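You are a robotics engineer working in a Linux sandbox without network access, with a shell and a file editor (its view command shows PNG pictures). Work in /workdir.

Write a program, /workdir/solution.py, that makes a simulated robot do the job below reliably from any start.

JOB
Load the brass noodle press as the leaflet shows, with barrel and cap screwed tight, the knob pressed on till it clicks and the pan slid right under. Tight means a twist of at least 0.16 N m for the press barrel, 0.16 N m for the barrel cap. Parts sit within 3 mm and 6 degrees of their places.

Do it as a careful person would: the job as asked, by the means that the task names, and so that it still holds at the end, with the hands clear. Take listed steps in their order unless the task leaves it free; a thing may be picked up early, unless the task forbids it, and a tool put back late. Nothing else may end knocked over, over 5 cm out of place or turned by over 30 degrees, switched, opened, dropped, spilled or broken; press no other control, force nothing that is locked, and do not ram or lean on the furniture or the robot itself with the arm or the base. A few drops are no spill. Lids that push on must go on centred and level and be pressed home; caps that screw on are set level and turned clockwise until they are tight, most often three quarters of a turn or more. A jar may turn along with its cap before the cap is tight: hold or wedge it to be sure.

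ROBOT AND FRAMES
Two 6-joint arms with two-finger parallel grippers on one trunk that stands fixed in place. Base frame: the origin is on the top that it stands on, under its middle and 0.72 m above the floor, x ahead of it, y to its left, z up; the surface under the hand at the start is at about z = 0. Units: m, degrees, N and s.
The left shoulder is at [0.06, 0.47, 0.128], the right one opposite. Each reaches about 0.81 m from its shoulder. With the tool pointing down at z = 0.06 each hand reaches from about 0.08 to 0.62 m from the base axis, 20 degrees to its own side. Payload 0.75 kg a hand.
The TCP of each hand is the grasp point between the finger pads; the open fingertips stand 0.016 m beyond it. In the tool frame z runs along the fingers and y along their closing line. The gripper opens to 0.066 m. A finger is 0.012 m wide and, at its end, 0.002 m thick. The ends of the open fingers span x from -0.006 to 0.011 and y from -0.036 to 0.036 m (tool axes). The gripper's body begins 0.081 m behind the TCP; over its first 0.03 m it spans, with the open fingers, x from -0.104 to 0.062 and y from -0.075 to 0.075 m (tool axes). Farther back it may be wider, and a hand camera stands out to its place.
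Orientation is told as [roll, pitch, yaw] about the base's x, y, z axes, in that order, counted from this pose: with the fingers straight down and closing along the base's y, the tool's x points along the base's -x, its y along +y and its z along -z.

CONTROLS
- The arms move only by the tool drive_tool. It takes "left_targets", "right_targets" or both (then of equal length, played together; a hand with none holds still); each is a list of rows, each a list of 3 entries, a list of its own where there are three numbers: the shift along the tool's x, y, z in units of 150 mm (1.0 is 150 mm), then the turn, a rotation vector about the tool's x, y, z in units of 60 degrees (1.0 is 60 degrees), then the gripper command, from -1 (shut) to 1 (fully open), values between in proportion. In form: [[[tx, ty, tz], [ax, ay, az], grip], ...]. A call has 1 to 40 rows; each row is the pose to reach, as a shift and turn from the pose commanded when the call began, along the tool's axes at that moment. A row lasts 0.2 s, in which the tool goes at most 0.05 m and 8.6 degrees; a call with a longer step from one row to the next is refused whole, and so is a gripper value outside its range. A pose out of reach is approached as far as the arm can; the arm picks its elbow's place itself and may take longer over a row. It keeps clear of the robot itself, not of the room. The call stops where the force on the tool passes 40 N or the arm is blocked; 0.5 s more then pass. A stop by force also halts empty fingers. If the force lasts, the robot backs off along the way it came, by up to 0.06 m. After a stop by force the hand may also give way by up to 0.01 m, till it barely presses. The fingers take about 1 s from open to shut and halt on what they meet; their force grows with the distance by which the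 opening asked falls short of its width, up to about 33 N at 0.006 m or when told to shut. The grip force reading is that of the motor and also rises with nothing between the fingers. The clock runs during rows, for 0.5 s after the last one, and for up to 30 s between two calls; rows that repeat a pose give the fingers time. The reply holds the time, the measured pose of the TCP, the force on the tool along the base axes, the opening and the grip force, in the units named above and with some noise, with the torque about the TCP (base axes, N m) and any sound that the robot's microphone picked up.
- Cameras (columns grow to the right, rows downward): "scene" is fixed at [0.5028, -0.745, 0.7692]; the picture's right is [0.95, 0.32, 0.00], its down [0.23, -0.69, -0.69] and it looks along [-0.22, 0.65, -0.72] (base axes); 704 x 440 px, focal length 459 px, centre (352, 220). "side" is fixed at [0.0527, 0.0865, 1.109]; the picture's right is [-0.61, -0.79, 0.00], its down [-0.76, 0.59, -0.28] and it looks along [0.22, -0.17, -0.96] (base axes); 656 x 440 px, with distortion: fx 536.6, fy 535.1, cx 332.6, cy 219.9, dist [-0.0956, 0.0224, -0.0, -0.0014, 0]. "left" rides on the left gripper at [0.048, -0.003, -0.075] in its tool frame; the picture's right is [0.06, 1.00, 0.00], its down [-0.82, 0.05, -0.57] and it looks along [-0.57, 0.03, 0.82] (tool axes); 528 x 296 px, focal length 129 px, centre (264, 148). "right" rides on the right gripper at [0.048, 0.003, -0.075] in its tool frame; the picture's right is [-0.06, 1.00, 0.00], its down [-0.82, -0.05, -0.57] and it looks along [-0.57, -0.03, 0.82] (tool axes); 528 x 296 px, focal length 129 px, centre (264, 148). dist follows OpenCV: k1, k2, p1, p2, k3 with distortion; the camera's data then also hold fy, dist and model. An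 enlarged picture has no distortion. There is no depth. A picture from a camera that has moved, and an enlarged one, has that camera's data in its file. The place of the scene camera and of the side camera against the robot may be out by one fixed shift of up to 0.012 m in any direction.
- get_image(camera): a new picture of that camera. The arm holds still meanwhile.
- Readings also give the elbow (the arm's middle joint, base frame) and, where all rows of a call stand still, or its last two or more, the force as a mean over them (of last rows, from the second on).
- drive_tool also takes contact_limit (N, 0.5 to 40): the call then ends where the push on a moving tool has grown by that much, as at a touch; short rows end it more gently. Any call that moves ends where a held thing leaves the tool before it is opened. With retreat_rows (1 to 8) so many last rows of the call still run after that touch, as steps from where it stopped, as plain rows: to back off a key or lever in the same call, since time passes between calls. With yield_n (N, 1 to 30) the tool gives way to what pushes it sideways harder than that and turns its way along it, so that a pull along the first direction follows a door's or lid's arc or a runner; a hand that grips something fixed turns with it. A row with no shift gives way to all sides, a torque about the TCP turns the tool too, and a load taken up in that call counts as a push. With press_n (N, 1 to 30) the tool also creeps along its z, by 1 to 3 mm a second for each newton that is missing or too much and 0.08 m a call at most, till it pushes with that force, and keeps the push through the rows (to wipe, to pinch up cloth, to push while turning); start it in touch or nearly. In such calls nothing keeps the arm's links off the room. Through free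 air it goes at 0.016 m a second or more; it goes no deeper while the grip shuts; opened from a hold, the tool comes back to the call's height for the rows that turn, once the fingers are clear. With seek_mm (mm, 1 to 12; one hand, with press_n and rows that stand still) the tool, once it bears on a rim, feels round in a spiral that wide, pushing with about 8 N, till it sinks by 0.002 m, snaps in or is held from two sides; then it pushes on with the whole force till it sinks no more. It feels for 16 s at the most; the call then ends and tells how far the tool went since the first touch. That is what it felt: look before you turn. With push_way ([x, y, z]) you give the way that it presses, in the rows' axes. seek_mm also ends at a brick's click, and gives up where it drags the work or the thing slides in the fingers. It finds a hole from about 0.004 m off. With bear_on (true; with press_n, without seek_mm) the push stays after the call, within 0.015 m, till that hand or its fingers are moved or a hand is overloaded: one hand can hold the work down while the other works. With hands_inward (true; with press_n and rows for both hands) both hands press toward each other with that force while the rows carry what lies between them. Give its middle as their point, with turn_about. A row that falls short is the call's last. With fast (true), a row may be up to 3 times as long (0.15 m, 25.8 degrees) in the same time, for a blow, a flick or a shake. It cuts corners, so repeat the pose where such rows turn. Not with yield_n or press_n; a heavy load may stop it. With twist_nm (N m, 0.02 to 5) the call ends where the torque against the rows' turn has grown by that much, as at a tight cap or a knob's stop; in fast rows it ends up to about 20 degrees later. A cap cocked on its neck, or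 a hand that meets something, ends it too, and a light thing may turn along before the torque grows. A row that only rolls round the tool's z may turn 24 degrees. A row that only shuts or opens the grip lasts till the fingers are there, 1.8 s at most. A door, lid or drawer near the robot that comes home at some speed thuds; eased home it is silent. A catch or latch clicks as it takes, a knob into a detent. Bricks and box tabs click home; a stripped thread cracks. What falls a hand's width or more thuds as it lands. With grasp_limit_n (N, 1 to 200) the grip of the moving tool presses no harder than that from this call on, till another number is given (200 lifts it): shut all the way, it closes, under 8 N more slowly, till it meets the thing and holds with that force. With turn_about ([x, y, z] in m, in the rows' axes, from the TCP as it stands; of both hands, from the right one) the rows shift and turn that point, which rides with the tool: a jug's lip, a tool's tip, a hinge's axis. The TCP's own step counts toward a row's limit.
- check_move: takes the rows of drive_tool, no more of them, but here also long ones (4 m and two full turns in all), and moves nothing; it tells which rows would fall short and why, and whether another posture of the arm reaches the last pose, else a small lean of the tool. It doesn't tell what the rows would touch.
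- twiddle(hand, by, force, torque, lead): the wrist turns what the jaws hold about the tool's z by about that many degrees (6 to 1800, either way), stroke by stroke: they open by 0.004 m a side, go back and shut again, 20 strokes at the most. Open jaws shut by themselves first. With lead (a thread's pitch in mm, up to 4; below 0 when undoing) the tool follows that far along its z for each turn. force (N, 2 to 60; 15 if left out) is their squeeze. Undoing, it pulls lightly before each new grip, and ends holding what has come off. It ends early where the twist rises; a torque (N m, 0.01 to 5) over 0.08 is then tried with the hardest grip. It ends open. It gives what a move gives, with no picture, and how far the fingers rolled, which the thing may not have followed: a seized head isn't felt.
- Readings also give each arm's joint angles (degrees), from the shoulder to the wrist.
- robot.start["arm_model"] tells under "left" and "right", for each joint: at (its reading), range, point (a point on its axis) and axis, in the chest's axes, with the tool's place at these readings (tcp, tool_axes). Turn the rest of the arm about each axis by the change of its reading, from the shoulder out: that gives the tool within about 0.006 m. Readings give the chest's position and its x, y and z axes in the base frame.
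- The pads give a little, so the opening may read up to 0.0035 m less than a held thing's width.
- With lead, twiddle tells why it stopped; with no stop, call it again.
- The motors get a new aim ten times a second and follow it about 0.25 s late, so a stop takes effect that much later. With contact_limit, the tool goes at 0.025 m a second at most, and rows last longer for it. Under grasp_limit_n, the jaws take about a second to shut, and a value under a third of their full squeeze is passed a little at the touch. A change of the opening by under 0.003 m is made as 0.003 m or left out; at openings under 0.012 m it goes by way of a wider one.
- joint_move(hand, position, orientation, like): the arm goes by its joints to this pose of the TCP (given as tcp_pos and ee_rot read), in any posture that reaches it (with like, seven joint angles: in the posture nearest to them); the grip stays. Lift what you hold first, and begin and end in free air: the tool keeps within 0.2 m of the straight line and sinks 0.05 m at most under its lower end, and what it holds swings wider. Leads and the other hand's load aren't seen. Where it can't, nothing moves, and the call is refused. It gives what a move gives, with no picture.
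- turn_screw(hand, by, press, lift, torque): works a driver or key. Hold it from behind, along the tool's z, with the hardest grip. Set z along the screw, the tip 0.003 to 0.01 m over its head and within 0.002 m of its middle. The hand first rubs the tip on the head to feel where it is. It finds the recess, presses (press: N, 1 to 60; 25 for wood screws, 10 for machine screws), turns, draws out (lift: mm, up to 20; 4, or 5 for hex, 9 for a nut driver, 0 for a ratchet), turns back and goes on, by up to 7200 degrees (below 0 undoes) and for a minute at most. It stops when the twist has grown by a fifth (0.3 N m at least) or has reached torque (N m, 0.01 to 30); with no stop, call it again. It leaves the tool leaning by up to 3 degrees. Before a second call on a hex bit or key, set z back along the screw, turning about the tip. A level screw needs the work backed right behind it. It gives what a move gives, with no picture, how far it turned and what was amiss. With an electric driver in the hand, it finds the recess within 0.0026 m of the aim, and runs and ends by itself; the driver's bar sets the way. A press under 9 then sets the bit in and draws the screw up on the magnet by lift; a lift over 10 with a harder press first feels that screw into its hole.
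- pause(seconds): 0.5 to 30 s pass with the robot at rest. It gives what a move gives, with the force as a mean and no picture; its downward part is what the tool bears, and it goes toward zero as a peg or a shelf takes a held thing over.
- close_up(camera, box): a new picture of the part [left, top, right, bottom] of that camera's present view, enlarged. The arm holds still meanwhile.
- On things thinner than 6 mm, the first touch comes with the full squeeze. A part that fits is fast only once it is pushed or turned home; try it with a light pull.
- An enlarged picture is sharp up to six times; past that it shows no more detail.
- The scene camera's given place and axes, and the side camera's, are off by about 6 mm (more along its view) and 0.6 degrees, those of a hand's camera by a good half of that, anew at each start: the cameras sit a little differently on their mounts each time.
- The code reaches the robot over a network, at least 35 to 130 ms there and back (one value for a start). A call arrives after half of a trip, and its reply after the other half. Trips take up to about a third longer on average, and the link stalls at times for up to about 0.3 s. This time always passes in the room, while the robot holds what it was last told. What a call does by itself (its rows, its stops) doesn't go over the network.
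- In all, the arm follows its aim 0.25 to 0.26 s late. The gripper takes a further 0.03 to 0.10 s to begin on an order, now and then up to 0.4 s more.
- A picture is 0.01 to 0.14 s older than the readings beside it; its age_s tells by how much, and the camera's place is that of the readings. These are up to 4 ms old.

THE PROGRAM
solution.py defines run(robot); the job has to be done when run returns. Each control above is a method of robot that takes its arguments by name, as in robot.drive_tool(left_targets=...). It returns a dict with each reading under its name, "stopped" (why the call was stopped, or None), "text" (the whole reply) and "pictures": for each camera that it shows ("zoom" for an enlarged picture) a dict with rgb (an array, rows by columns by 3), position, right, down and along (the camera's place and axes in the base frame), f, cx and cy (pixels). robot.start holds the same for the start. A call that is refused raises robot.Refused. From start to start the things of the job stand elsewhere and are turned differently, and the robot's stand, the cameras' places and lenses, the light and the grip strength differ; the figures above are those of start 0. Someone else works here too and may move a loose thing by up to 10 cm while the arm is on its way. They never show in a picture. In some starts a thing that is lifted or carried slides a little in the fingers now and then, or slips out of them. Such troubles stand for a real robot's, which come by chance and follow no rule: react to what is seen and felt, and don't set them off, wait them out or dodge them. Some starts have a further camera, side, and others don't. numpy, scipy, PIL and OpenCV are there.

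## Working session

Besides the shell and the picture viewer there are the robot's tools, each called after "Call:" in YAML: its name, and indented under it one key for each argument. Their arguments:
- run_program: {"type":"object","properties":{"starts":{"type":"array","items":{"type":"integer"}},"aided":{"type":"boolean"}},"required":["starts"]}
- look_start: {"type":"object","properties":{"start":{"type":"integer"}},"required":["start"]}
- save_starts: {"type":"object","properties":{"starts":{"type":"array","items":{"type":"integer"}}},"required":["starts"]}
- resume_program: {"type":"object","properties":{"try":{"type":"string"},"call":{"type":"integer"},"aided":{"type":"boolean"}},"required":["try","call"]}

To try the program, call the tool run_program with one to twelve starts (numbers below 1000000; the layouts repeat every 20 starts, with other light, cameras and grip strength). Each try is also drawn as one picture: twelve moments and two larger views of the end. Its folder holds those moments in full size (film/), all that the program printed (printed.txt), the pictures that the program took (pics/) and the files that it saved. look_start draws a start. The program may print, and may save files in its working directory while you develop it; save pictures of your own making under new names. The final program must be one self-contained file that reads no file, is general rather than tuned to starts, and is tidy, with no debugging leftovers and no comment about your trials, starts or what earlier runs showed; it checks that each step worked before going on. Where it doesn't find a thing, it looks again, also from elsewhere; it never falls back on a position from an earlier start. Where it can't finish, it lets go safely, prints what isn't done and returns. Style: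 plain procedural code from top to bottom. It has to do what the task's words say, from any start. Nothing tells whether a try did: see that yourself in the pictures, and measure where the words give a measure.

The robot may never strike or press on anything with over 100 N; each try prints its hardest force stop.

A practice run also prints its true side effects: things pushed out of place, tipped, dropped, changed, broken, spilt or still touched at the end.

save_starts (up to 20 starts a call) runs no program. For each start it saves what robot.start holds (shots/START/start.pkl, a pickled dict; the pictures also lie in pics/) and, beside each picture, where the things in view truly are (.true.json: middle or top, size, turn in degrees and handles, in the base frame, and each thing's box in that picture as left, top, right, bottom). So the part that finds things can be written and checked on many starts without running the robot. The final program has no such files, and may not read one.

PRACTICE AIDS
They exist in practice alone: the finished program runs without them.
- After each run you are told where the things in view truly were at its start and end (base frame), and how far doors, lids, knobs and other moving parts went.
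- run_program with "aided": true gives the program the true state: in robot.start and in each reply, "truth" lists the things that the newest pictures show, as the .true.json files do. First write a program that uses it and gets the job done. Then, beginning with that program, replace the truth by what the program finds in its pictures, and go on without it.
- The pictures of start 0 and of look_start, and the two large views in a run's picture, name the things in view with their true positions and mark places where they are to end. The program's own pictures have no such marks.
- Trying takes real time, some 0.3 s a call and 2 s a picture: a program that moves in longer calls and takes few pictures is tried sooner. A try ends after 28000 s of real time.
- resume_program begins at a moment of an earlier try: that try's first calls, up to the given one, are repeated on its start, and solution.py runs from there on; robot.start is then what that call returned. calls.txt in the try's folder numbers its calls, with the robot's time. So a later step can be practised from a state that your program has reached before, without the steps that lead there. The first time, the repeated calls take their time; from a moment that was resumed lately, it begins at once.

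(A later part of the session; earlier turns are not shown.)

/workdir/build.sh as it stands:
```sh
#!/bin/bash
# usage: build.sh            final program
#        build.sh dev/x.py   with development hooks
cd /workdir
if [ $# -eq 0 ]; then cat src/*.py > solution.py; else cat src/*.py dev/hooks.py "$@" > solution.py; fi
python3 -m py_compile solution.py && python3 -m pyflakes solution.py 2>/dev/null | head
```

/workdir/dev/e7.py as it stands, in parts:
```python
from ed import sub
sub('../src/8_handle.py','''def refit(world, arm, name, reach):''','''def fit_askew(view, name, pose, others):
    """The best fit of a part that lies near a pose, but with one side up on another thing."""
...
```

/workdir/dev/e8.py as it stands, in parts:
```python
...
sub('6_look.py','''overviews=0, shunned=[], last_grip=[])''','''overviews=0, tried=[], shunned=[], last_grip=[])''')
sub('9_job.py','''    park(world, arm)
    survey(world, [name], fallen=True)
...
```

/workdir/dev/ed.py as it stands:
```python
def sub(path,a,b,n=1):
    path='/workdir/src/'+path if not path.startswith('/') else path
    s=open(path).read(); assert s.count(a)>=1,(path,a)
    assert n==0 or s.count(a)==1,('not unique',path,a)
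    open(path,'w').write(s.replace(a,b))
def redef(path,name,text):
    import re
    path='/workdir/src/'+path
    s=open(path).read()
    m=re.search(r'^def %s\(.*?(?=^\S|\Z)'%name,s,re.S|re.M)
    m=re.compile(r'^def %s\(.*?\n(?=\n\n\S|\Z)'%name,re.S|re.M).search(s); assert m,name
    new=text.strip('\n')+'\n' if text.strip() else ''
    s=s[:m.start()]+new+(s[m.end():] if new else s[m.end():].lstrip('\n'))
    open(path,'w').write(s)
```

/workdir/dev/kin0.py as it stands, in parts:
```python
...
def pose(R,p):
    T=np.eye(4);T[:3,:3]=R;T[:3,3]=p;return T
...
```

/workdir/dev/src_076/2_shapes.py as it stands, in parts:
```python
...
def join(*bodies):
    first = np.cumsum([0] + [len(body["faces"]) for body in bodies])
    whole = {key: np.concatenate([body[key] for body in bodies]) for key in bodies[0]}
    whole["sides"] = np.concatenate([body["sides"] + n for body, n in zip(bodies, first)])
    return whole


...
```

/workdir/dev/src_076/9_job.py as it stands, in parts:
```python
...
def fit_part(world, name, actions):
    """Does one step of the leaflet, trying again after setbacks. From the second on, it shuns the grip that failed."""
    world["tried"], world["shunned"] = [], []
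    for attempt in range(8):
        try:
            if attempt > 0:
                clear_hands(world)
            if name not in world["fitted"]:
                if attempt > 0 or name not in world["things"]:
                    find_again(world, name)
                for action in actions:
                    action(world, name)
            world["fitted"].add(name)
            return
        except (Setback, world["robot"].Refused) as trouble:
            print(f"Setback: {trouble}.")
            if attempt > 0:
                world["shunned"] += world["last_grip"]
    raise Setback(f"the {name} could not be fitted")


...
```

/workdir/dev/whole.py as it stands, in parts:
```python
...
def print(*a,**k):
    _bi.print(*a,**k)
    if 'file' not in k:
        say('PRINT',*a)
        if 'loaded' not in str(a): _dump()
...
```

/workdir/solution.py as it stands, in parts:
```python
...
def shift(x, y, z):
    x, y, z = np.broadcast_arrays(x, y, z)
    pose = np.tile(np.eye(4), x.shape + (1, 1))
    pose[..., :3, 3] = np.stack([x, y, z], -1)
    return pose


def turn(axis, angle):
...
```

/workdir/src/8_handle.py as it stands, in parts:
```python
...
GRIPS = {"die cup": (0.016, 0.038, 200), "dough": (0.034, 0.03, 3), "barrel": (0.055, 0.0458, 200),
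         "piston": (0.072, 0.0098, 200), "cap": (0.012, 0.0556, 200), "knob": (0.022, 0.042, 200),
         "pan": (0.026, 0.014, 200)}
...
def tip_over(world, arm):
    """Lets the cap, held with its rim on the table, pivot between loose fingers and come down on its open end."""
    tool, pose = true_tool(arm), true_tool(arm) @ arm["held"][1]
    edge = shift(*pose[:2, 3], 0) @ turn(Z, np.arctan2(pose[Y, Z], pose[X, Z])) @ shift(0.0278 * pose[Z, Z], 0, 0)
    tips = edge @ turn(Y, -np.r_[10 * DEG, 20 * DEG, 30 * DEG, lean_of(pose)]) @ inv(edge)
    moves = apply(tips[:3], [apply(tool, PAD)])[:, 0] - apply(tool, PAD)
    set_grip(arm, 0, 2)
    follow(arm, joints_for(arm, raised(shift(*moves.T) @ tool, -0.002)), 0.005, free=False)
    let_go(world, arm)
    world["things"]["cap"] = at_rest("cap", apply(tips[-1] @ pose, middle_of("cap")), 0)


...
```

```bash
cd /workdir; grep -E "TAKE|PLAN|GRASP|PRINT|SURVEY|TIP|   at |RESYNC|<" runs/078_start166/log.txt | cut -c1-200 | head -120
```

```text
[525 600s] TAKE cap est [ 58.64 -91.16   8.2 ] lean 0 truth ([0.389, -0.093, 0.017], 158, -33.0)
[528 627s] PLAN cap right 38 142.5 (array([ 0.21, -0.18,  0.03]), np.float64(75.0)) 43.5s
[528 627s] TAKE cap est [ 59.61 -92.24  19.74] lean 159 truth ([0.389, -0.093, 0.017], 158, -33.0)
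[550 682s] GRASP cap right opening 55.2 est [ 58.33 -93.89  20.21] truth ([0.389, -0.093, 0.017], 158, -33.0) tilt 49
[551 685s]   <drive_tool> stopped in row 6 (right hand): the held thing left the tool; the commanded pose is now the measured one STOPPED keys=[]
[551 685s]   RESYNC right [-0.08 -0.89 -0.29  0.22  0.03 -0.05] [-4.9 -2.2  0.1] at [ 405.86 -102.91   66.07] ['trial', 'take', 'take', 'lift', 'go_straight', 'follow', 'drive', 'drive']
[551 685s] PRINT Setback: the cap slipped out of the fingers.
[576 716s] SURVEY {'cap': ([398.0, -93.0, 10.0], 0)} stand [341.58  -3.07]
[576 716s] TAKE cap est [ 57.34 -88.71   9.75] lean 0 truth ([0.388, -0.091, 0.018], 157, -34.0)
[579 754s] PLAN cap right 38 142.5 (array([ 0.21, -0.18,  0.03]), np.float64(75.0)) 39.3s
[579 754s] TAKE cap est [ 58.41 -90.35  20.31] lean 157 truth ([0.388, -0.091, 0.018], 157, -34.0)
[600 811s] GRASP cap right opening 55.0 est [ 56.77 -92.03  20.53] truth ([0.388, -0.091, 0.018], 157, -34.0) tilt 51
[602 814s] PRINT Setback: the right hand has no grip for the cap.
[638 856s] SURVEY {'cap': ([159.0, 2.0, 10.0], 0)} stand [341.58  -3.07]
[638 856s] TAKE cap est [-182.77    2.99    9.53] lean 0 truth ([0.148, 0.003, 0.009], 179, -68.0)
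[641 888s] PLAN cap left 37 135.0 (array([0.11, 0.22, 0.03]), np.float64(75.0)) 41.5s
[641 888s] TAKE cap est [-181.82    0.3     9.27] lean 180 truth ([0.148, 0.003, 0.009], 179, -68.0)
[660 939s] GRASP cap left opening 55.4 est [-181.62    2.19    8.26] truth ([0.148, 0.003, 0.009], 180, -68.0) tilt 46
[671 956s] TIP begin ([0.108, 0.222, 0.029], 72, -82.0) [-2.3  3.1 15.8]
[672 957s]    at [-232.67  219.85   22.05] [38.82 68.58 51.8 ] [-1.5, 0.9, 4.5]
[673 959s]    at [-246.44  217.9    19.48] [38.44 67.87 52.06] [2.4, 3.6, 3.0]
[676 962s] TIP end est [ 92.11 219.92   8.2 ] ([0.072, 0.227, 0.009], 0, -74.0)
[677 967s] TAKE cap est [-252.44  219.62    8.2 ] lean 0 truth ([0.072, 0.227, 0.009], 0, -74.0)
[696 1002s] GRASP cap left opening 55.2 est [-258.82  223.41    8.95] truth ([0.073, 0.227, 0.009], 0, -74.0) tilt 45
[712 1028s] PLAN cap right 37 135.0 (array([ 0.13, -0.09,  0.03]), np.float64(75.0)) 41.5s
[712 1028s] TAKE cap est [-176.49  -54.94    8.2 ] lean 180 truth ([0.146, -0.066, 0.009], 180, 29.0)
[731 1078s] GRASP cap right opening 55.4 est [-184.97  -66.3     7.86] truth ([0.146, -0.066, 0.009], 180, 29.0) tilt 45
[736 1089s]   <drive_tool> stopped in row 1 (right hand): the held thing left the tool; the commanded pose is now the measured one STOPPED keys=[]
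[736 1089s]   RESYNC right [-0.21  7.62  0.82 -6.53  2.61  9.76] [-1.9  0.7  3.2] at [130.04 -90.28  74.8 ] ['fit_part', 'fit_part', 'trial', 'put_down', 'go_straight', 'follow', 'drive', 'drive']
[736 1089s] PRINT Setback: the cap slipped out of the fingers.
[761 1122s] SURVEY {'cap': ([172.0, -11.0, 9.0], 0)} stand [341.58  -3.07]
[761 1122s] TAKE cap est [-169.47   -9.77    8.97] lean 0 truth ([0.161, -0.01, 0.009], 180, -153.0)
[764 1153s] PLAN cap left 37 135.0 (array([0.11, 0.22, 0.03]), np.float64(75.0)) 40.5s
[764 1153s] TAKE cap est [-167.94   -7.71    9.52] lean 180 truth ([0.161, -0.01, 0.009], 180, -153.0)
[783 1213s] GRASP cap left opening 55.2 est [-169.12  -10.53    8.27] truth ([0.16, -0.009, 0.009], 180, -153.0) tilt 46
[794 1230s] TIP begin ([0.107, 0.22, 0.029], 71, 65.0) [-2.5  3.  14.5]
[795 1231s]    at [-232.61  218.81   22.46] [50.29 62.03 65.67] [0.2, 0.1, 2.5]
[796 1233s]    at [-245.08  218.18   20.5 ] [49.66 61.31 65.65] [1.0, 2.7, 2.6]
[799 1236s] TIP end est [ 92.12 219.19   8.2 ] ([0.073, 0.214, 0.009], 0, 60.0)
[800 1242s] TAKE cap est [-252.42  218.9     8.2 ] lean 0 truth ([0.073, 0.214, 0.009], 0, 60.0)
[804 1264s] PRINT Setback: the cap is not where it was.
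[829 1296s] SURVEY {'cap': ([159.0, 180.0, 8.0], 0)} stand [341.58  -3.07]
[829 1296s] TAKE cap est [-185.18  181.03    7.92] lean 0 truth ([0.147, 0.182, 0.009], 0, 60.0)
[848 1336s] GRASP cap left opening 54.3 est [-183.45  179.81    8.91] truth ([0.148, 0.183, 0.009], 0, 60.0) tilt 45
[863 1360s] PLAN cap right 37 135.0 (array([ 0.21, -0.18,  0.03]), np.float64(75.0)) 38.9s
[863 1360s] TAKE cap est [-176.49  -54.94    8.2 ] lean 180 truth ([0.141, -0.062, 0.009], 180, -82.0)
[883 1412s] GRASP cap right opening 55.2 est [-190.    -63.09    8.  ] truth ([0.14, -0.063, 0.009], 180, -82.0) tilt 45
[893 1429s] TIP begin ([0.211, -0.176, 0.029], 72, -101.0) [-1.4 -5.4 12.4]
[894 1430s]    at [-126.79 -176.91   26.41] [-20.86  72.42 -25.22] [0.4, -0.7, 3.4]
[895 1432s]   <drive_tool> stopped in row 5 (right hand): the held thing left the tool; the commanded pose is now the measured one STOPPED keys=[]
[895 1432s]   RESYNC right [ 0.28  0.9  -0.41  0.21  0.32  0.13] [ 1.5 -0.5  0.6] at [ 197.73 -177.45   28.29] ['fit_part', 'trial', 'put_down', 'tip_over', 'tip_over', 'follow', 'drive', 'drive']
[895 1432s]    at [-139.72 -176.64   20.96] [-20.52  72.38 -25.27] [1.5, -0.5, 0.6]
[898 1436s] TIP end est [ 192.01 -178.71    8.2 ] ([0.19, -0.175, 0.009], 0, -146.0)
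[899 1440s] TAKE cap est [-147.2  -177.63    8.2 ] lean 0 truth ([0.19, -0.175, 0.009], 0, -146.0)
[918 1475s] GRASP cap right opening 55.4 est [-138.81 -173.62   10.6 ] truth ([0.192, -0.174, 0.009], 0, -146.0) tilt 45
[933 1500s] PLAN cap left 37 135.0 (array([0.11, 0.22, 0.03]), np.float64(75.0)) 42.4s
[933 1500s] TAKE cap est [-177.98   56.32    8.2 ] lean 180 truth ([0.143, 0.058, 0.009], 180, -171.0)
[954 1553s] GRASP cap left opening 55.2 est [-187.27   57.18    8.27] truth ([0.143, 0.058, 0.009], 180, -171.0) tilt 46
[955 1555s]   <drive_tool> stopped in row 6 (left hand): the held thing left the tool; the commanded pose is now the measured one STOPPED keys=[]
[955 1555s]   RESYNC left [ 0.   -1.24 -0.45  0.27  0.59 -1.02] [-1.9  0.9  1. ] at [163.19  60.24  52.14] ['trial', 'take', 'take', 'lift', 'go_straight', 'follow', 'drive', 'drive']
[955 1555s] PRINT Setback: the cap slipped out of the fingers.
[980 1580s] SURVEY {'cap': ([154.0, 59.0, 9.0], 180)} stand [341.58  -3.07]
[980 1580s] PLAN cap left 37 135.0 (array([0.11, 0.22, 0.03]), np.float64(75.0)) 43.0s
[980 1580s] TAKE cap est [-188.28   59.38    9.15] lean 180 truth ([0.143, 0.058, 0.009], 180, -171.0)
[999 1632s] GRASP cap left opening 54.3 est [-188.76   57.4     7.95] truth ([0.142, 0.058, 0.009], 180, -172.0) tilt 44
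[1002 1642s]   <drive_tool> stopped in row 31 (left hand): the held thing left the tool; the commanded pose is now the measured one STOPPED keys=[]
[1002 1642s]   RESYNC left [-0.13  0.37  0.24 -0.01  0.3   0.31] [0.2 0.1 1.3] at [110.97 221.16  82.28] ['fit_part', 'trial', 'put_down', 'carry', 'travel', 'follow', 'drive', 'drive']
[1002 1642s] PRINT Setback: the cap slipped out of the fingers.
[1027 1674s] SURVEY {'cap': ([257.0, 165.0, 9.0], 0)} stand [341.58  -3.07]
[1027 1674s] TAKE cap est [-87.12 166.73   8.56] lean 0 truth ([0.264, 0.175, 0.023], 149, -50.0)
[1030 1707s] PLAN cap left 37 135.0 (array([0.17, 0.16, 0.03]), np.float64(75.0)) 38.7s
[1030 1707s] TAKE cap est [-87.73 165.59   9.28] lean 180 truth ([0.264, 0.175, 0.023], 149, -50.0)
[1050 1758s] GRASP cap left opening 55.2 est [-86.83 167.31   8.9 ] truth ([0.244, 0.168, 0.009], 180, -49.0) tilt 44
[1051 1760s]   <drive_tool> stopped in row 6 (left hand): the held thing left the tool; the commanded pose is now the measured one STOPPED keys=[]
[1051 1760s]   RESYNC left [-0.02 -0.74  0.01 -0.18  0.1  -0.16] [-2.8  2.  -0.1] at [267.31 164.79  58.37] ['trial', 'take', 'take', 'lift', 'go_straight', 'follow', 'drive', 'drive']
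[1051 1760s] PRINT Setback: the cap slipped out of the fingers.
[1076 1792s]   RESYNC right [-2.19 -0.17  0.07  0.24 -0.11 -1.2 ] [2.8 0.  3.7] at [ 237.89 -474.79  299.85] ['fit_part', 'find_again', 'survey', 'survey', 'overview', 'park', 'travel', 'follow']
[1077 1793s] SURVEY {'cap': ([259.0, 160.0, 9.0], 0)} stand [341.58  -3.07]
[1077 1793s] TAKE cap est [-85.22 161.55   8.69] lean 0 truth ([0.246, 0.162, 0.009], 180, -48.0)
[1080 1826s] PLAN cap left 37 135.0 (array([0.17, 0.16, 0.03]), np.float64(75.0)) 41.0s
[1080 1826s] TAKE cap est [-86.31 158.67   7.68] lean 180 truth ([0.246, 0.162, 0.009], 180, -48.0)
[1099 1877s] GRASP cap left opening 55.0 est [-86.09 161.9    9.22] truth ([0.246, 0.162, 0.009], 180, -48.0) tilt 45
[1110 1893s] TIP begin ([0.167, 0.161, 0.029], 71, -83.0) [-3.1  7.  14.9]
[1111 1894s]    at [-170.83  159.81   23.24] [39.56 66.92 52.64] [-0.6, 0.9, 2.8]
[1112 1896s]    at [-185.    159.92   19.33] [39.16 66.33 52.79] [1.3, 3.8, 1.6]
[1115 1900s] TIP end est [151.54 159.11   8.2 ] ([0.139, 0.162, 0.009], 0, -90.0)
[1116 1905s] TAKE cap est [-192.19  159.62    8.2 ] lean 0 truth ([0.139, 0.162, 0.009], 0, -90.0)
[1135 1940s] GRASP cap left opening 53.9 est [-190.97  160.41    9.38] truth ([0.139, 0.162, 0.009], 0, -90.0) tilt 45
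[1150 1969s] PLAN cap right 37 135.0 (array([ 0.21, -0.18,  0.03]), np.float64(75.0)) 40.8s
[1150 1969s] TAKE cap est [-176.49  -54.94    8.2 ] lean 180 truth ([0.143, -0.06, 0.009], 180, 135.0)
[1171 2021s] GRASP cap right opening 55.2 est [-187.77  -60.03    8.19] truth ([0.142, -0.061, 0.009], 180, 135.0) tilt 48
[1181 2038s] TIP begin ([0.211, -0.177, 0.029], 73, 21.0) [-1.6 -3.1 14.3]
[1182 2039s]    at [-127.12 -179.25   21.88] [-28.85  71.72 -36.91] [-0.6, 0.8, 2.2]
[1183 2041s]    at [-137.37 -177.32   21.2 ] [-27.67  71.16 -36.84] [-0.1, -4.9, 4.0]
[1186 2044s] TIP end est [ 191.51 -179.31    8.2 ] ([0.231, -0.182, 0.009], 180, 159.0)
[1187 2048s] PRINT The press is loaded.
```

```bash
cd /workdir/dev && python3 - <<'E'
from ed import *
sub('8_handle.py','''    edge = shift(*pose[:2, 3], 0) @ turn(Z, np.arctan2(pose[Y, Z], pose[X, Z])) @ shift(0.0278 * pose[Z, Z], 0, 0)
''','''    radius, heading = GRIPS["cap"][1] / 2, np.arctan2(pose[Y, Z], pose[X, Z])
    edge = shift(*pose[:2, 3], 0) @ turn(Z, heading) @ shift(radius * pose[Z, Z], 0, 0)
''')
sub('9_job.py','for attempt in range(8):','for attempt in range(10):')
E
cd .. && ./build.sh && awk 'length>120{print FILENAME": "FNR": "length}' solution.py; grep -nE "open\(|pickle|truth|say\(|import " solution.py; wc -l solution.py; cp solution.py dev/solution_079.py; cp -r src dev/src_079; df -h /workdir | tail -1; du -sh runs
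```

```text
9:from functools import lru_cache
11:import cv2
12:import numpy as np
13:from scipy.optimize import least_squares
14:from scipy.spatial.transform import Rotation
2150 solution.py
/dev/vda        252G  6.0G   76G   8% /
4.3G	runs
```

Call:
run_program:
  starts: [1012,1013,1014,1015,1016,1017,1018,1019,1020,1021,1022,1023]
  aided: false

```text
start 1012: the program ran to its end; ended at 949 s after 884 calls; force stops 0; side effects: none; picture: runs/079_start1012/film.png
truly, at the start (base frame, m): die cup middle [0.171, 0.182, 0.009], turned -61.0 degrees; pandan dough middle [0.213, 0.034, 0.023], turned 149.0 degrees; piston middle [0.336, -0.155, 0.044], turned -87.0 degrees; catch pan middle [0.363, -0.374, 0.02], turned 67.0 degrees; press barrel middle [0.309, 0.152, 0.026], turned 71.0 degrees; barrel cap middle [0.246, -0.145, 0.009], turned 123.0 degrees; push knob middle [0.165, -0.229, 0.016], turned 149.0 degrees; flat dough saucer middle [0.24, 0.3, 0.003], turned -90.0 degrees; leaflet middle [0.617, 0.041, 0.133], turned -85.0 degrees
truly, at the end (base frame, m): die cup middle [0.33, 0.0, 0.099], turned -46.0 degrees; pandan dough middle [0.331, 0.0, 0.116], turned -180.0 degrees; piston middle [0.331, 0.0, 0.182], turned -82.0 degrees; catch pan middle [0.302, 0.001, 0.034], turned -90.0 degrees; press barrel middle [0.33, 0.0, 0.13], turned -32.0 degrees; barrel cap middle [0.33, 0.0, 0.169], turned 86.0 degrees; push knob middle [0.331, 0.0, 0.23], turned -168.0 degrees; flat dough saucer middle [0.24, 0.3, 0.003], turned -90.0 degrees
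Setback: the dough is not where it was.
The press is loaded.

start 1013: the program ran to its end; ended at 991 s after 890 calls; force stops 0; side effects: none; picture: runs/079_start1013/film.png
truly, at the start (base frame, m): die cup middle [0.226, 0.021, 0.009], turned -134.0 degrees; pandan dough middle [0.185, 0.101, 0.023], turned 113.0 degrees; piston middle [0.487, 0.059, 0.044], turned -10.0 degrees; catch pan middle [0.518, -0.329, 0.02], turned -4.0 degrees; press barrel middle [0.416, 0.193, 0.026], turned 0.0 degrees; barrel cap middle [0.24, -0.081, 0.009], turned -173.0 degrees; push knob middle [0.272, -0.176, 0.016], turned -76.0 degrees; flat dough saucer middle [0.29, 0.25, 0.003], turned -90.0 degrees; leaflet middle [0.684, -0.037, 0.133], turned -89.0 degrees
truly, at the end (base frame, m): die cup middle [0.381, -0.05, 0.099], turned -155.0 degrees; pandan dough middle [0.38, -0.049, 0.116], turned 83.0 degrees; piston middle [0.38, -0.05, 0.182], turned -25.0 degrees; catch pan middle [0.352, -0.05, 0.034], turned -90.0 degrees; press barrel middle [0.38, -0.05, 0.13], turned 73.0 degrees; barrel cap middle [0.38, -0.05, 0.169], turned 170.0 degrees; push knob middle [0.38, -0.05, 0.23], turned -47.0 degrees; flat dough saucer middle [0.29, 0.25, 0.003], turned -90.0 degrees
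Setback: the piston slipped out of the fingers.
Setback: the piston is not where it was.
The press is loaded.

start 1014: the program ran to its end; ended at 850 s after 822 calls; force stops 0; side effects: none; picture: runs/079_start1014/film.png
truly, at the start (base frame, m): die cup middle [0.274, 0.017, 0.009], turned 178.0 degrees; pandan dough middle [0.465, 0.083, 0.023], turned 20.0 degrees; piston middle [0.204, -0.125, 0.044], turned -91.0 degrees; catch pan middle [0.36, -0.297, 0.02], turned 25.0 degrees; press barrel middle [0.252, 0.11, 0.026], turned -99.0 degrees; barrel cap middle [0.208, -0.012, 0.009], turned 0.0 degrees; push knob middle [0.122, -0.194, 0.016], turned 68.0 degrees; flat dough saucer middle [0.29, 0.25, 0.003], turned -90.0 degrees; leaflet middle [0.658, -0.015, 0.133], turned -99.0 degrees
truly, at the end (base frame, m): die cup middle [0.38, -0.05, 0.099], turned -109.0 degrees; pandan dough middle [0.38, -0.05, 0.116], turned 2.0 degrees; piston middle [0.38, -0.05, 0.182], turned -100.0 degrees; catch pan middle [0.352, -0.049, 0.034], turned -90.0 degrees; press barrel middle [0.38, -0.05, 0.13], turned -78.0 degrees; barrel cap middle [0.38, -0.05, 0.169], turned -66.0 degrees; push knob middle [0.38, -0.05, 0.23], turned 10.0 degrees; flat dough saucer middle [0.29, 0.25, 0.003], turned -90.0 degrees
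The press is loaded.

start 1015: the program ran to its end; ended at 900 s after 853 calls; force stops 0; side effects: none; picture: runs/079_start1015/film.png
truly, at the start (base frame, m): die cup middle [0.174, -0.209, 0.009], turned 70.0 degrees; pandan dough middle [0.465, 0.039, 0.023], turned 88.0 degrees; piston middle [0.239, -0.025, 0.044], turned -68.0 degrees; catch pan middle [0.454, -0.352, 0.02], turned -6.0 degrees; press barrel middle [0.368, 0.134, 0.026], turned 117.0 degrees; barrel cap middle [0.368, -0.193, 0.009], turned -115.0 degrees; push knob middle [0.052, -0.241, 0.016], turned 31.0 degrees; flat dough saucer middle [0.29, 0.25, 0.003], turned -90.0 degrees; leaflet middle [0.606, -0.03, 0.133], turned -91.0 degrees
truly, at the end (base frame, m): die cup middle [0.381, -0.05, 0.099], turned 50.0 degrees; pandan dough middle [0.38, -0.05, 0.116], turned 130.0 degrees; piston middle [0.38, -0.049, 0.182], turned -86.0 degrees; catch pan middle [0.352, -0.049, 0.034], turned -90.0 degrees; press barrel middle [0.38, -0.05, 0.13], turned 77.0 degrees; barrel cap middle [0.38, -0.05, 0.169], turned -161.0 degrees; push knob middle [0.38, -0.049, 0.23], turned 70.0 degrees; flat dough saucer middle [0.29, 0.25, 0.003], turned -90.0 degrees
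The press is loaded.

start 1016: the program ran to its end; ended at 1733 s after 1380 calls; force stops 1, the hardest at 64 N; side effects: none; picture: runs/079_start1016/film.png
truly, at the start (base frame, m): die cup middle [0.395, 0.425, 0.009], turned 52.0 degrees; pandan dough middle [0.361, 0.249, 0.023], turned -111.0 degrees; piston middle [0.461, -0.173, 0.044], turned -147.0 degrees; catch pan middle [0.333, -0.15, 0.02], turned 18.0 degrees; press barrel middle [0.471, 0.264, 0.026], turned -97.0 degrees; barrel cap middle [0.186, -0.022, 0.009], turned -159.0 degrees; push knob middle [0.217, -0.208, 0.016], turned -115.0 degrees; flat dough saucer middle [0.24, 0.4, 0.003], turned -90.0 degrees; leaflet middle [0.628, 0.129, 0.133], turned -92.0 degrees
truly, at the end (base frame, m): die cup middle [0.33, 0.1, 0.099], turned 44.0 degrees; pandan dough middle [0.329, 0.1, 0.116], turned -136.0 degrees; piston middle [0.331, 0.1, 0.182], turned 151.0 degrees; catch pan middle [0.301, 0.1, 0.034], turned -90.0 degrees; press barrel middle [0.33, 0.1, 0.13], turned 61.0 degrees; barrel cap middle [0.33, 0.1, 0.169], turned -123.0 degrees; push knob middle [0.331, 0.1, 0.23], turned -98.0 degrees; flat dough saucer middle [0.24, 0.4, 0.003], turned -90.0 degrees
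Setback: the die cup slipped out of the fingers.
Setback: the barrel slipped out of the fingers.
Setback: the barrel slipped out of the fingers.
Setback: the piston slipped out of the fingers.
Setback: the fingers do not get round the piston.
Setback: the piston does not seem to sit in its place.
Setback: the piston slipped out of the fingers.
Setback: the piston is not where it was.
Setback: the pan is not where it was.
The press is loaded.

start 1017: the program ran to its end; ended at 860 s after 804 calls; force stops 0; side effects: none; picture: runs/079_start1017/film.png
truly, at the start (base frame, m): die cup middle [0.223, -0.023, 0.009], turned 110.0 degrees; pandan dough middle [0.298, 0.063, 0.023], turned -41.0 degrees; piston middle [0.356, -0.229, 0.044], turned -149.0 degrees; catch pan middle [0.405, -0.398, 0.02], turned 19.0 degrees; press barrel middle [0.51, 0.113, 0.026], turned 38.0 degrees; barrel cap middle [0.235, -0.167, 0.009], turned -109.0 degrees; push knob middle [0.147, -0.158, 0.016], turned -67.0 degrees; flat dough saucer middle [0.29, 0.25, 0.003], turned -90.0 degrees; leaflet middle [0.672, -0.086, 0.133], turned -89.0 degrees
truly, at the end (base frame, m): die cup middle [0.38, -0.05, 0.099], turned 102.0 degrees; pandan dough middle [0.38, -0.051, 0.116], turned -47.0 degrees; piston middle [0.381, -0.05, 0.182], turned -135.0 degrees; catch pan middle [0.352, -0.049, 0.034], turned -90.0 degrees; press barrel middle [0.38, -0.05, 0.13], turned 89.0 degrees; barrel cap middle [0.38, -0.05, 0.169], turned -156.0 degrees; push knob middle [0.381, -0.05, 0.23], turned -67.0 degrees; flat dough saucer middle [0.29, 0.25, 0.003], turned -90.0 degrees
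The press is loaded.

start 1018: the program ran to its end; ended at 970 s after 895 calls; force stops 0; side effects: none; picture: runs/079_start1018/film.png
truly, at the start (base frame, m): die cup middle [0.171, 0.103, 0.009], turned 44.0 degrees; pandan dough middle [0.079, 0.155, 0.023], turned 1.0 degrees; piston middle [0.187, -0.037, 0.044], turned 39.0 degrees; catch pan middle [0.424, -0.401, 0.02], turned -76.0 degrees; press barrel middle [0.42, 0.178, 0.026], turned 74.0 degrees; barrel cap middle [0.201, -0.2, 0.009], turned 164.0 degrees; push knob middle [0.297, -0.16, 0.016], turned -103.0 degrees; flat dough saucer middle [0.24, 0.3, 0.003], turned -90.0 degrees; leaflet middle [0.612, 0.0, 0.133], turned -92.0 degrees
truly, at the end (base frame, m): die cup middle [0.33, 0.0, 0.099], turned 62.0 degrees; pandan dough middle [0.33, 0.001, 0.116], turned 34.0 degrees; piston middle [0.331, 0.001, 0.182], turned 33.0 degrees; catch pan middle [0.302, -0.001, 0.034], turned -90.0 degrees; press barrel middle [0.33, 0.0, 0.13], turned 59.0 degrees; barrel cap middle [0.33, 0.0, 0.169], turned 99.0 degrees; push knob middle [0.331, 0.001, 0.23], turned -120.0 degrees; flat dough saucer middle [0.24, 0.3, 0.003], turned -90.0 degrees
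Setback: the pan slipped out of the fingers.
The press is loaded.

start 1019: the program ran to its end; ended at 1038 s after 931 calls; force stops 0; side effects: none; picture: runs/079_start1019/film.png
truly, at the start (base frame, m): die cup middle [0.423, 0.276, 0.009], turned 58.0 degrees; pandan dough middle [0.267, 0.191, 0.023], turned 31.0 degrees; piston middle [0.382, -0.132, 0.044], turned 103.0 degrees; catch pan middle [0.279, -0.416, 0.02], turned -9.0 degrees; press barrel middle [0.42, 0.07, 0.026], turned 96.0 degrees; barrel cap middle [0.171, -0.067, 0.009], turned 78.0 degrees; push knob middle [0.309, -0.223, 0.016], turned 0.0 degrees; flat dough saucer middle [0.24, 0.3, 0.003], turned -90.0 degrees; leaflet middle [0.621, 0.029, 0.133], turned -84.0 degrees
truly, at the end (base frame, m): die cup middle [0.33, 0.0, 0.099], turned 36.0 degrees; pandan dough middle [0.331, 0.0, 0.116], turned 24.0 degrees; piston middle [0.33, 0.0, 0.182], turned 111.0 degrees; catch pan middle [0.302, 0.0, 0.034], turned -90.0 degrees; press barrel middle [0.33, 0.0, 0.13], turned 147.0 degrees; barrel cap middle [0.33, 0.0, 0.169], turned 149.0 degrees; push knob middle [0.33, 0.0, 0.23], turned 21.0 degrees; flat dough saucer middle [0.24, 0.3, 0.003], turned -90.0 degrees
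Setback: the piston slipped out of the fingers.
Setback: the pan slipped out of the fingers.
The press is loaded.

start 1020: the program ran to its end; ended at 988 s after 861 calls; force stops 0; side effects: none; picture: runs/079_start1020/film.png
truly, at the start (base frame, m): die cup middle [0.118, -0.005, 0.009], turned 62.0 degrees; pandan dough middle [0.218, 0.289, 0.023], turned 11.0 degrees; piston middle [0.164, -0.271, 0.044], turned 170.0 degrees; catch pan middle [0.469, -0.33, 0.02], turned 157.0 degrees; press barrel middle [0.478, 0.2, 0.026], turned 30.0 degrees; barrel cap middle [0.316, -0.121, 0.009], turned -36.0 degrees; push knob middle [0.478, -0.156, 0.016], turned -50.0 degrees; flat dough saucer middle [0.29, 0.35, 0.003], turned -90.0 degrees; leaflet middle [0.681, 0.077, 0.133], turned -86.0 degrees
truly, at the end (base frame, m): die cup middle [0.38, 0.05, 0.099], turned 98.0 degrees; pandan dough middle [0.379, 0.049, 0.116], turned 6.0 degrees; piston middle [0.381, 0.05, 0.182], turned -112.0 degrees; catch pan middle [0.352, 0.049, 0.034], turned -90.0 degrees; press barrel middle [0.38, 0.05, 0.13], turned -162.0 degrees; barrel cap middle [0.38, 0.05, 0.169], turned -16.0 degrees; push knob middle [0.381, 0.05, 0.23], turned -52.0 degrees; flat dough saucer middle [0.29, 0.35, 0.003], turned -90.0 degrees
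Setback: the knob is not where it was.
The press is loaded.

start 1021: the program ran to its end; ended at 911 s after 859 calls; force stops 0; side effects: none; picture: runs/079_start1021/film.png
truly, at the start (base frame, m): die cup middle [0.183, 0.201, 0.009], turned 157.0 degrees; pandan dough middle [0.039, -0.082, 0.023], turned -102.0 degrees; piston middle [0.124, 0.083, 0.044], turned 42.0 degrees; catch pan middle [0.332, -0.373, 0.02], turned 180.0 degrees; press barrel middle [0.311, 0.057, 0.026], turned 93.0 degrees; barrel cap middle [0.024, -0.2, 0.009], turned 178.0 degrees; push knob middle [0.14, -0.241, 0.016], turned 57.0 degrees; leaflet middle [0.479, -0.05, 0.133], turned -87.0 degrees; flat dough saucer middle [0.09, 0.25, 0.003], turned -90.0 degrees; colander middle [0.47, 0.39, 0.063], turned -82.0 degrees
truly, at the end (base frame, m): die cup middle [0.179, -0.05, 0.099], turned 148.0 degrees; pandan dough middle [0.18, -0.05, 0.116], turned -120.0 degrees; piston middle [0.181, -0.05, 0.182], turned 34.0 degrees; catch pan middle [0.15, -0.049, 0.034], turned -90.0 degrees; press barrel middle [0.18, -0.05, 0.13], turned 69.0 degrees; barrel cap middle [0.18, -0.05, 0.169], turned 159.0 degrees; push knob middle [0.181, -0.05, 0.23], turned 65.0 degrees; colander middle [0.47, 0.39, 0.063], turned -82.0 degrees; flat dough saucer middle [0.09, 0.25, 0.003], turned -90.0 degrees
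The press is loaded.

start 1022: the program ran to its end; ended at 957 s after 879 calls; force stops 1, the hardest at 40 N; side effects: none; picture: runs/079_start1022/film.png
truly, at the start (base frame, m): die cup middle [0.16, 0.015, 0.009], turned -82.0 degrees; pandan dough middle [0.336, 0.281, 0.023], turned 105.0 degrees; piston middle [0.132, -0.195, 0.044], turned 1.0 degrees; catch pan middle [0.414, -0.344, 0.02], turned 8.0 degrees; press barrel middle [0.321, 0.178, 0.026], turned 78.0 degrees; barrel cap middle [0.217, -0.149, 0.009], turned -159.0 degrees; push knob middle [0.334, -0.193, 0.016], turned 24.0 degrees; leaflet middle [0.565, 0.0, 0.133], turned -91.0 degrees; flat dough saucer middle [0.24, 0.3, 0.003], turned -90.0 degrees
truly, at the end (base frame, m): die cup middle [0.33, 0.001, 0.099], turned -103.0 degrees; pandan dough middle [0.329, 0.0, 0.116], turned 77.0 degrees; piston middle [0.33, -0.001, 0.182], turned -5.0 degrees; catch pan middle [0.302, -0.001, 0.034], turned -90.0 degrees; press barrel middle [0.33, 0.0, 0.13], turned 151.0 degrees; barrel cap middle [0.33, 0.0, 0.169], turned -27.0 degrees; push knob middle [0.33, -0.001, 0.23], turned 16.0 degrees; flat dough saucer middle [0.24, 0.3, 0.003], turned -90.0 degrees
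Setback: the cap is not where it was.
The press is loaded.

start 1023: the program ran to its end; ended at 839 s after 818 calls; force stops 0; side effects: none; picture: runs/079_start1023/film.png
truly, at the start (base frame, m): die cup middle [0.442, 0.082, 0.009], turned -133.0 degrees; pandan dough middle [0.411, 0.389, 0.023], turned 63.0 degrees; piston middle [0.196, -0.21, 0.044], turned -25.0 degrees; catch pan middle [0.347, -0.259, 0.02], turned -134.0 degrees; press barrel middle [0.333, 0.26, 0.026], turned 15.0 degrees; barrel cap middle [0.321, -0.034, 0.009], turned -140.0 degrees; push knob middle [0.125, -0.097, 0.016], turned 167.0 degrees; flat dough saucer middle [0.24, 0.4, 0.003], turned -90.0 degrees; leaflet middle [0.634, 0.059, 0.133], turned -90.0 degrees
truly, at the end (base frame, m): die cup middle [0.33, 0.1, 0.099], turned -154.0 degrees; pandan dough middle [0.33, 0.1, 0.116], turned 21.0 degrees; piston middle [0.331, 0.1, 0.182], turned -7.0 degrees; catch pan middle [0.302, 0.099, 0.034], turned -90.0 degrees; press barrel middle [0.33, 0.1, 0.13], turned -151.0 degrees; barrel cap middle [0.33, 0.1, 0.169], turned 94.0 degrees; push knob middle [0.331, 0.1, 0.23], turned -162.0 degrees; flat dough saucer middle [0.24, 0.4, 0.003], turned -90.0 degrees
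The press is loaded.
```

```bash
cd /workdir; for s in 1016 1022; do ls runs/079_start$s | head; grep -niE "stop|force" runs/079_start$s/calls.txt | cut -c1-260 | head -20; done; head -5 runs/079_start1016/calls.txt | cut -c1-300
```

```text
calls.txt
film
film.png
pics
printed.txt
solution.py
calls.txt
film
film.png
pics
printed.txt
solution.py
1 0.8 s joint_move
2 3.2 s drive_tool
3 4.0 s joint_move
4 7.5 s drive_tool
5 7.6 s close_up
```

View /workdir/runs/079_start1016/film.png

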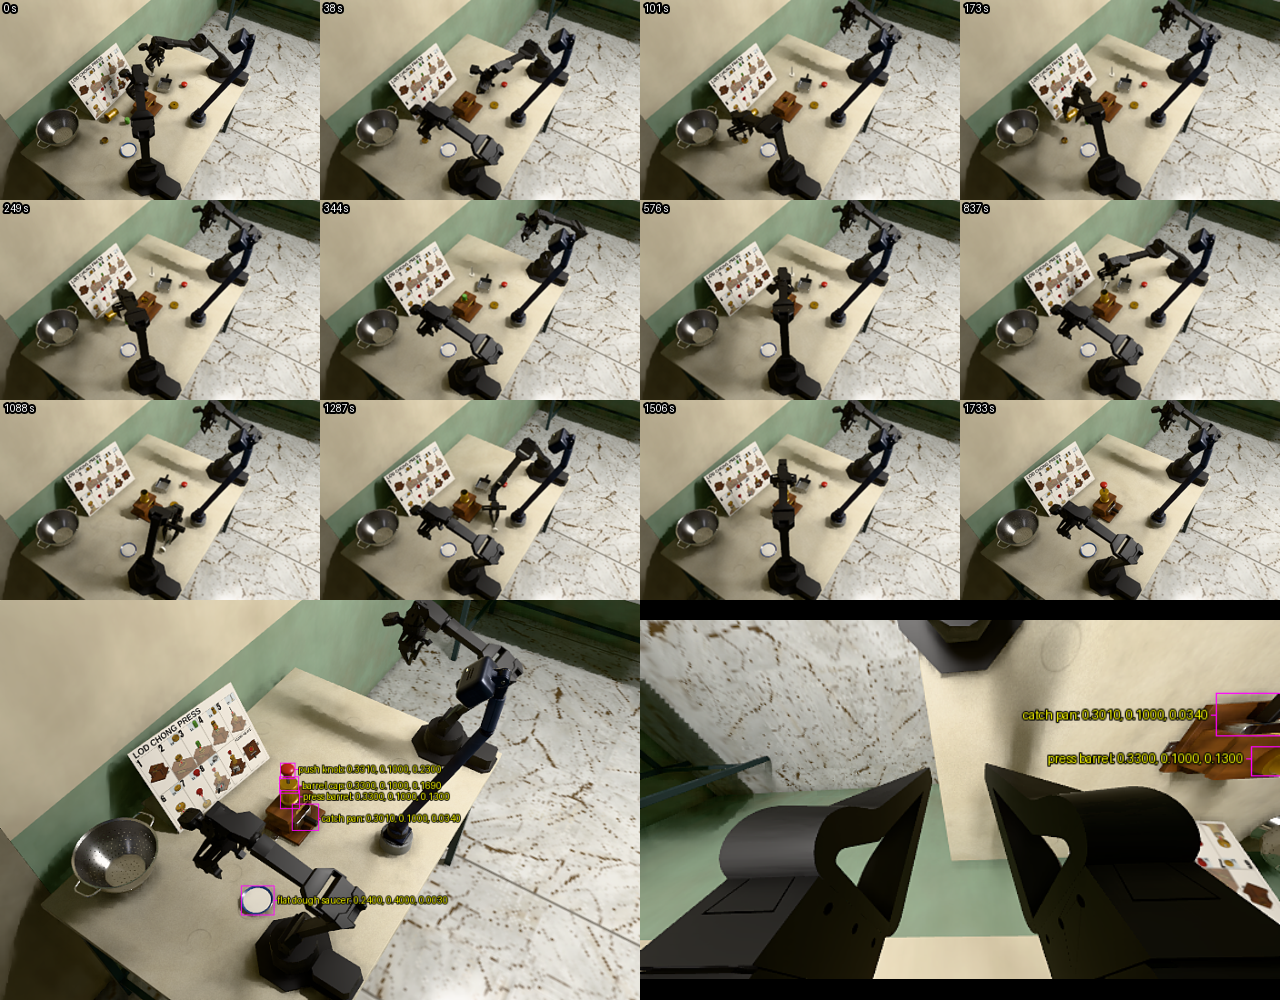

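```bash
cd /workdir && cat > dev/timing.py <<'E'
import sys
L=[l.split() for l in open('/workdir/runs/%s/calls.txt'%sys.argv[1])]
a,b=int(sys.argv[2]),int(sys.argv[3]); t0=0; out=[]
for l in L:
    n,t=int(l[0]),float(l[1])
    if a<=n<=b: out.append(('%d:'%n if n%10==0 else '')+{'drive_tool':'','close_up':'P','joint_move':'J'}.get(l[3],l[3])+'%.1f'%(t-t0))
    t0=t
print(' '.join(out))
E
python3 dev/timing.py 079_start1016 1130 1380; echo; python3 dev/timing.py 079_start1022 690 879; echo; grep -h "STOPPED" runs/0[5-7]*/log.txt | grep -v "left the tool" | cut -c1-260 | tail -20; cat runs/079_start1016/pics/$(ls runs/079_start1016/pics | grep json | head -20 | tail -1)
```

```text
1130:0.7 0.8 0.8 0.7 1.4 1.0 0.7 0.8 0.8 0.8 1140:0.8 0.8 0.7 0.8 0.7 0.8 0.7 0.8 0.8 0.9 1150:0.7 0.8 0.7 0.8 0.7 0.8 1.1 3.8 0.9 0.7 1160:0.8 1.3 0.8 0.7 0.8 0.7 0.8 0.8 0.7 0.8 1170:0.7 0.8 0.7 0.8 0.7 0.8 0.7 0.8 1.1 0.8 1180:2.4 3.7 8.2 P0.0 1.7 P0.0 0.9 0.7 0.8 0.8 1190:P0.0 0.9 0.8 0.7 0.8 0.7 P0.1 1.0 0.7 0.8 1200:0.7 1.9 1.8 P0.0 5.0 4.7 P0.0 2.4 P0.0 1.3 1210:0.9 1.4 P0.0 P0.1 P0.1 P0.0 P1.9 P0.0 P0.1 P0.1 1220:2.3 P0.1 P0.0 P0.1 P0.1 2.2 0.8 0.7 0.8 0.8 1230:0.7 0.8 0.7 0.8 0.7 P0.1 P0.0 P0.1 P0.1 2.6 1240:0.9 1.2 1.3 2.0 0.9 1.4 0.7 1.6 4.4 4.7 1250:4.0 P0.1 1.2 1.0 2.3 J0.8 3.6 P0.1 P0.0 P0.1 1260:P0.1 P0.1 P0.1 2.6 P0.0 P0.1 3.4 P0.0 P0.1 4.4 1270:2.6 P0.1 P0.0 3.5 P0.1 P0.0 4.3 13.2 P0.1 2.3 1280:P0.1 0.9 0.7 0.9 0.8 P0.0 0.9 0.7 0.8 0.7 1290:0.8 0.7 P0.1 0.9 0.8 0.7 0.8 1.3 2.0 P0.0 1300:11.2 0.8 P0.0 P0.1 P0.1 1.9 P0.1 P0.0 P0.1 1.9 1310:0.8 P0.1 P0.0 P0.1 1.7 0.8 0.7 0.8 0.7 0.8 1320:0.7 0.8 0.8 0.7 0.8 0.7 0.8 P0.8 P0.1 P0.0 1330:2.4 0.8 0.8 0.8 P0.7 P0.1 P0.1 2.0 0.8 0.7 1340:0.8 0.7 0.8 0.7 P0.5 P0.0 P0.1 2.2 0.7 0.8 1350:0.8 1.0 0.7 0.8 P0.0 P0.1 P0.1 2.2 P0.0 P0.1 1360:P0.0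 2.2 0.7 0.8 0.7 0.8 0.8 0.7 0.8 0.7 1370:1.0 1.8 1.3 1.2 1.1 1.6 1.8 P0.0 P0.1 P0.0 1380:12.9

690:0.8 0.8 0.8 1.6 P0.1 P0.1 P0.2 P0.1 P2.2 P0.1 700:P0.1 P0.2 2.8 0.8 0.8 P0.1 P0.1 P0.2 P0.1 2.5 710:0.8 0.8 0.8 0.8 0.8 0.8 0.8 P0.1 P0.2 P0.1 720:P0.1 2.8 1.0 1.0 1.0 1.0 0.7 1.4 2.1 1.0 730:1.4 0.8 2.1 4.3 0.8 5.3 3.4 P0.1 1.6 P0.1 740:0.9 0.9 0.8 0.8 P0.1 0.9 0.8 0.8 0.8 0.8 750:P0.1 0.9 0.8 0.8 0.8 1.4 1.9 P0.1 16.8 P0.1 760:P0.1 P0.2 1.9 0.8 0.8 0.8 0.8 P0.2 P0.1 P0.1 770:1.7 P0.1 P0.1 P0.2 1.7 0.8 0.8 0.8 0.8 0.8 780:0.9 0.8 0.8 1.2 1.6 P0.1 P0.1 P0.2 1.8 0.8 790:0.9 0.8 0.9 P0.1 P0.1 P0.1 1.8 0.9 0.8 0.8 800:0.8 0.8 0.8 0.9 0.8 0.8 0.8 P1.1 P0.1 P0.1 810:2.0 0.8 0.8 P0.9 P0.2 P0.1 2.2 0.8 0.8 0.8 820:0.8 1.8 1.9 2.3 P0.1 0.9 0.8 0.8 0.8 0.8 830:0.8 P0.1 0.9 0.9 0.8 0.8 0.8 P0.1 1.6 0.8 840:0.8 1.4 P0.1 P0.2 P0.1 2.3 0.9 0.8 0.8 0.8 850:0.8 0.8 P0.1 P0.1 P0.2 2.9 P0.1 P0.1 P0.1 2.3 860:0.8 0.8 0.8 0.8 0.9 0.8 0.8 0.8 0.8 1.0 870:1.2 1.4 1.2 1.2 1.4 1.6 P0.2 P0.1 P0.1 9.5

[564 616s]   <drive_tool> stopped in row 1 (right hand): the force on the tool passed its limit at 40 N (the readings are from after the stop); the commanded pose is now the measured one STOPPED keys=[]
[680 656s]   <drive_tool> stopped in row 2 (left hand): the force on the tool passed its limit at 40 N (the readings are from after the stop); the commanded pose is now the measured one STOPPED keys=[]
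{"position": [0.2835, -0.0241, 1.3985], "right": [0.0, 0.9994, 0.0345], "down": [0.9998, 0.0007, -0.0205], "along": [-0.0205, 0.0345, -0.9992], "f": 2334.0, "cx": 179.7, "cy": 103.3, "age_s": 0.133}
```

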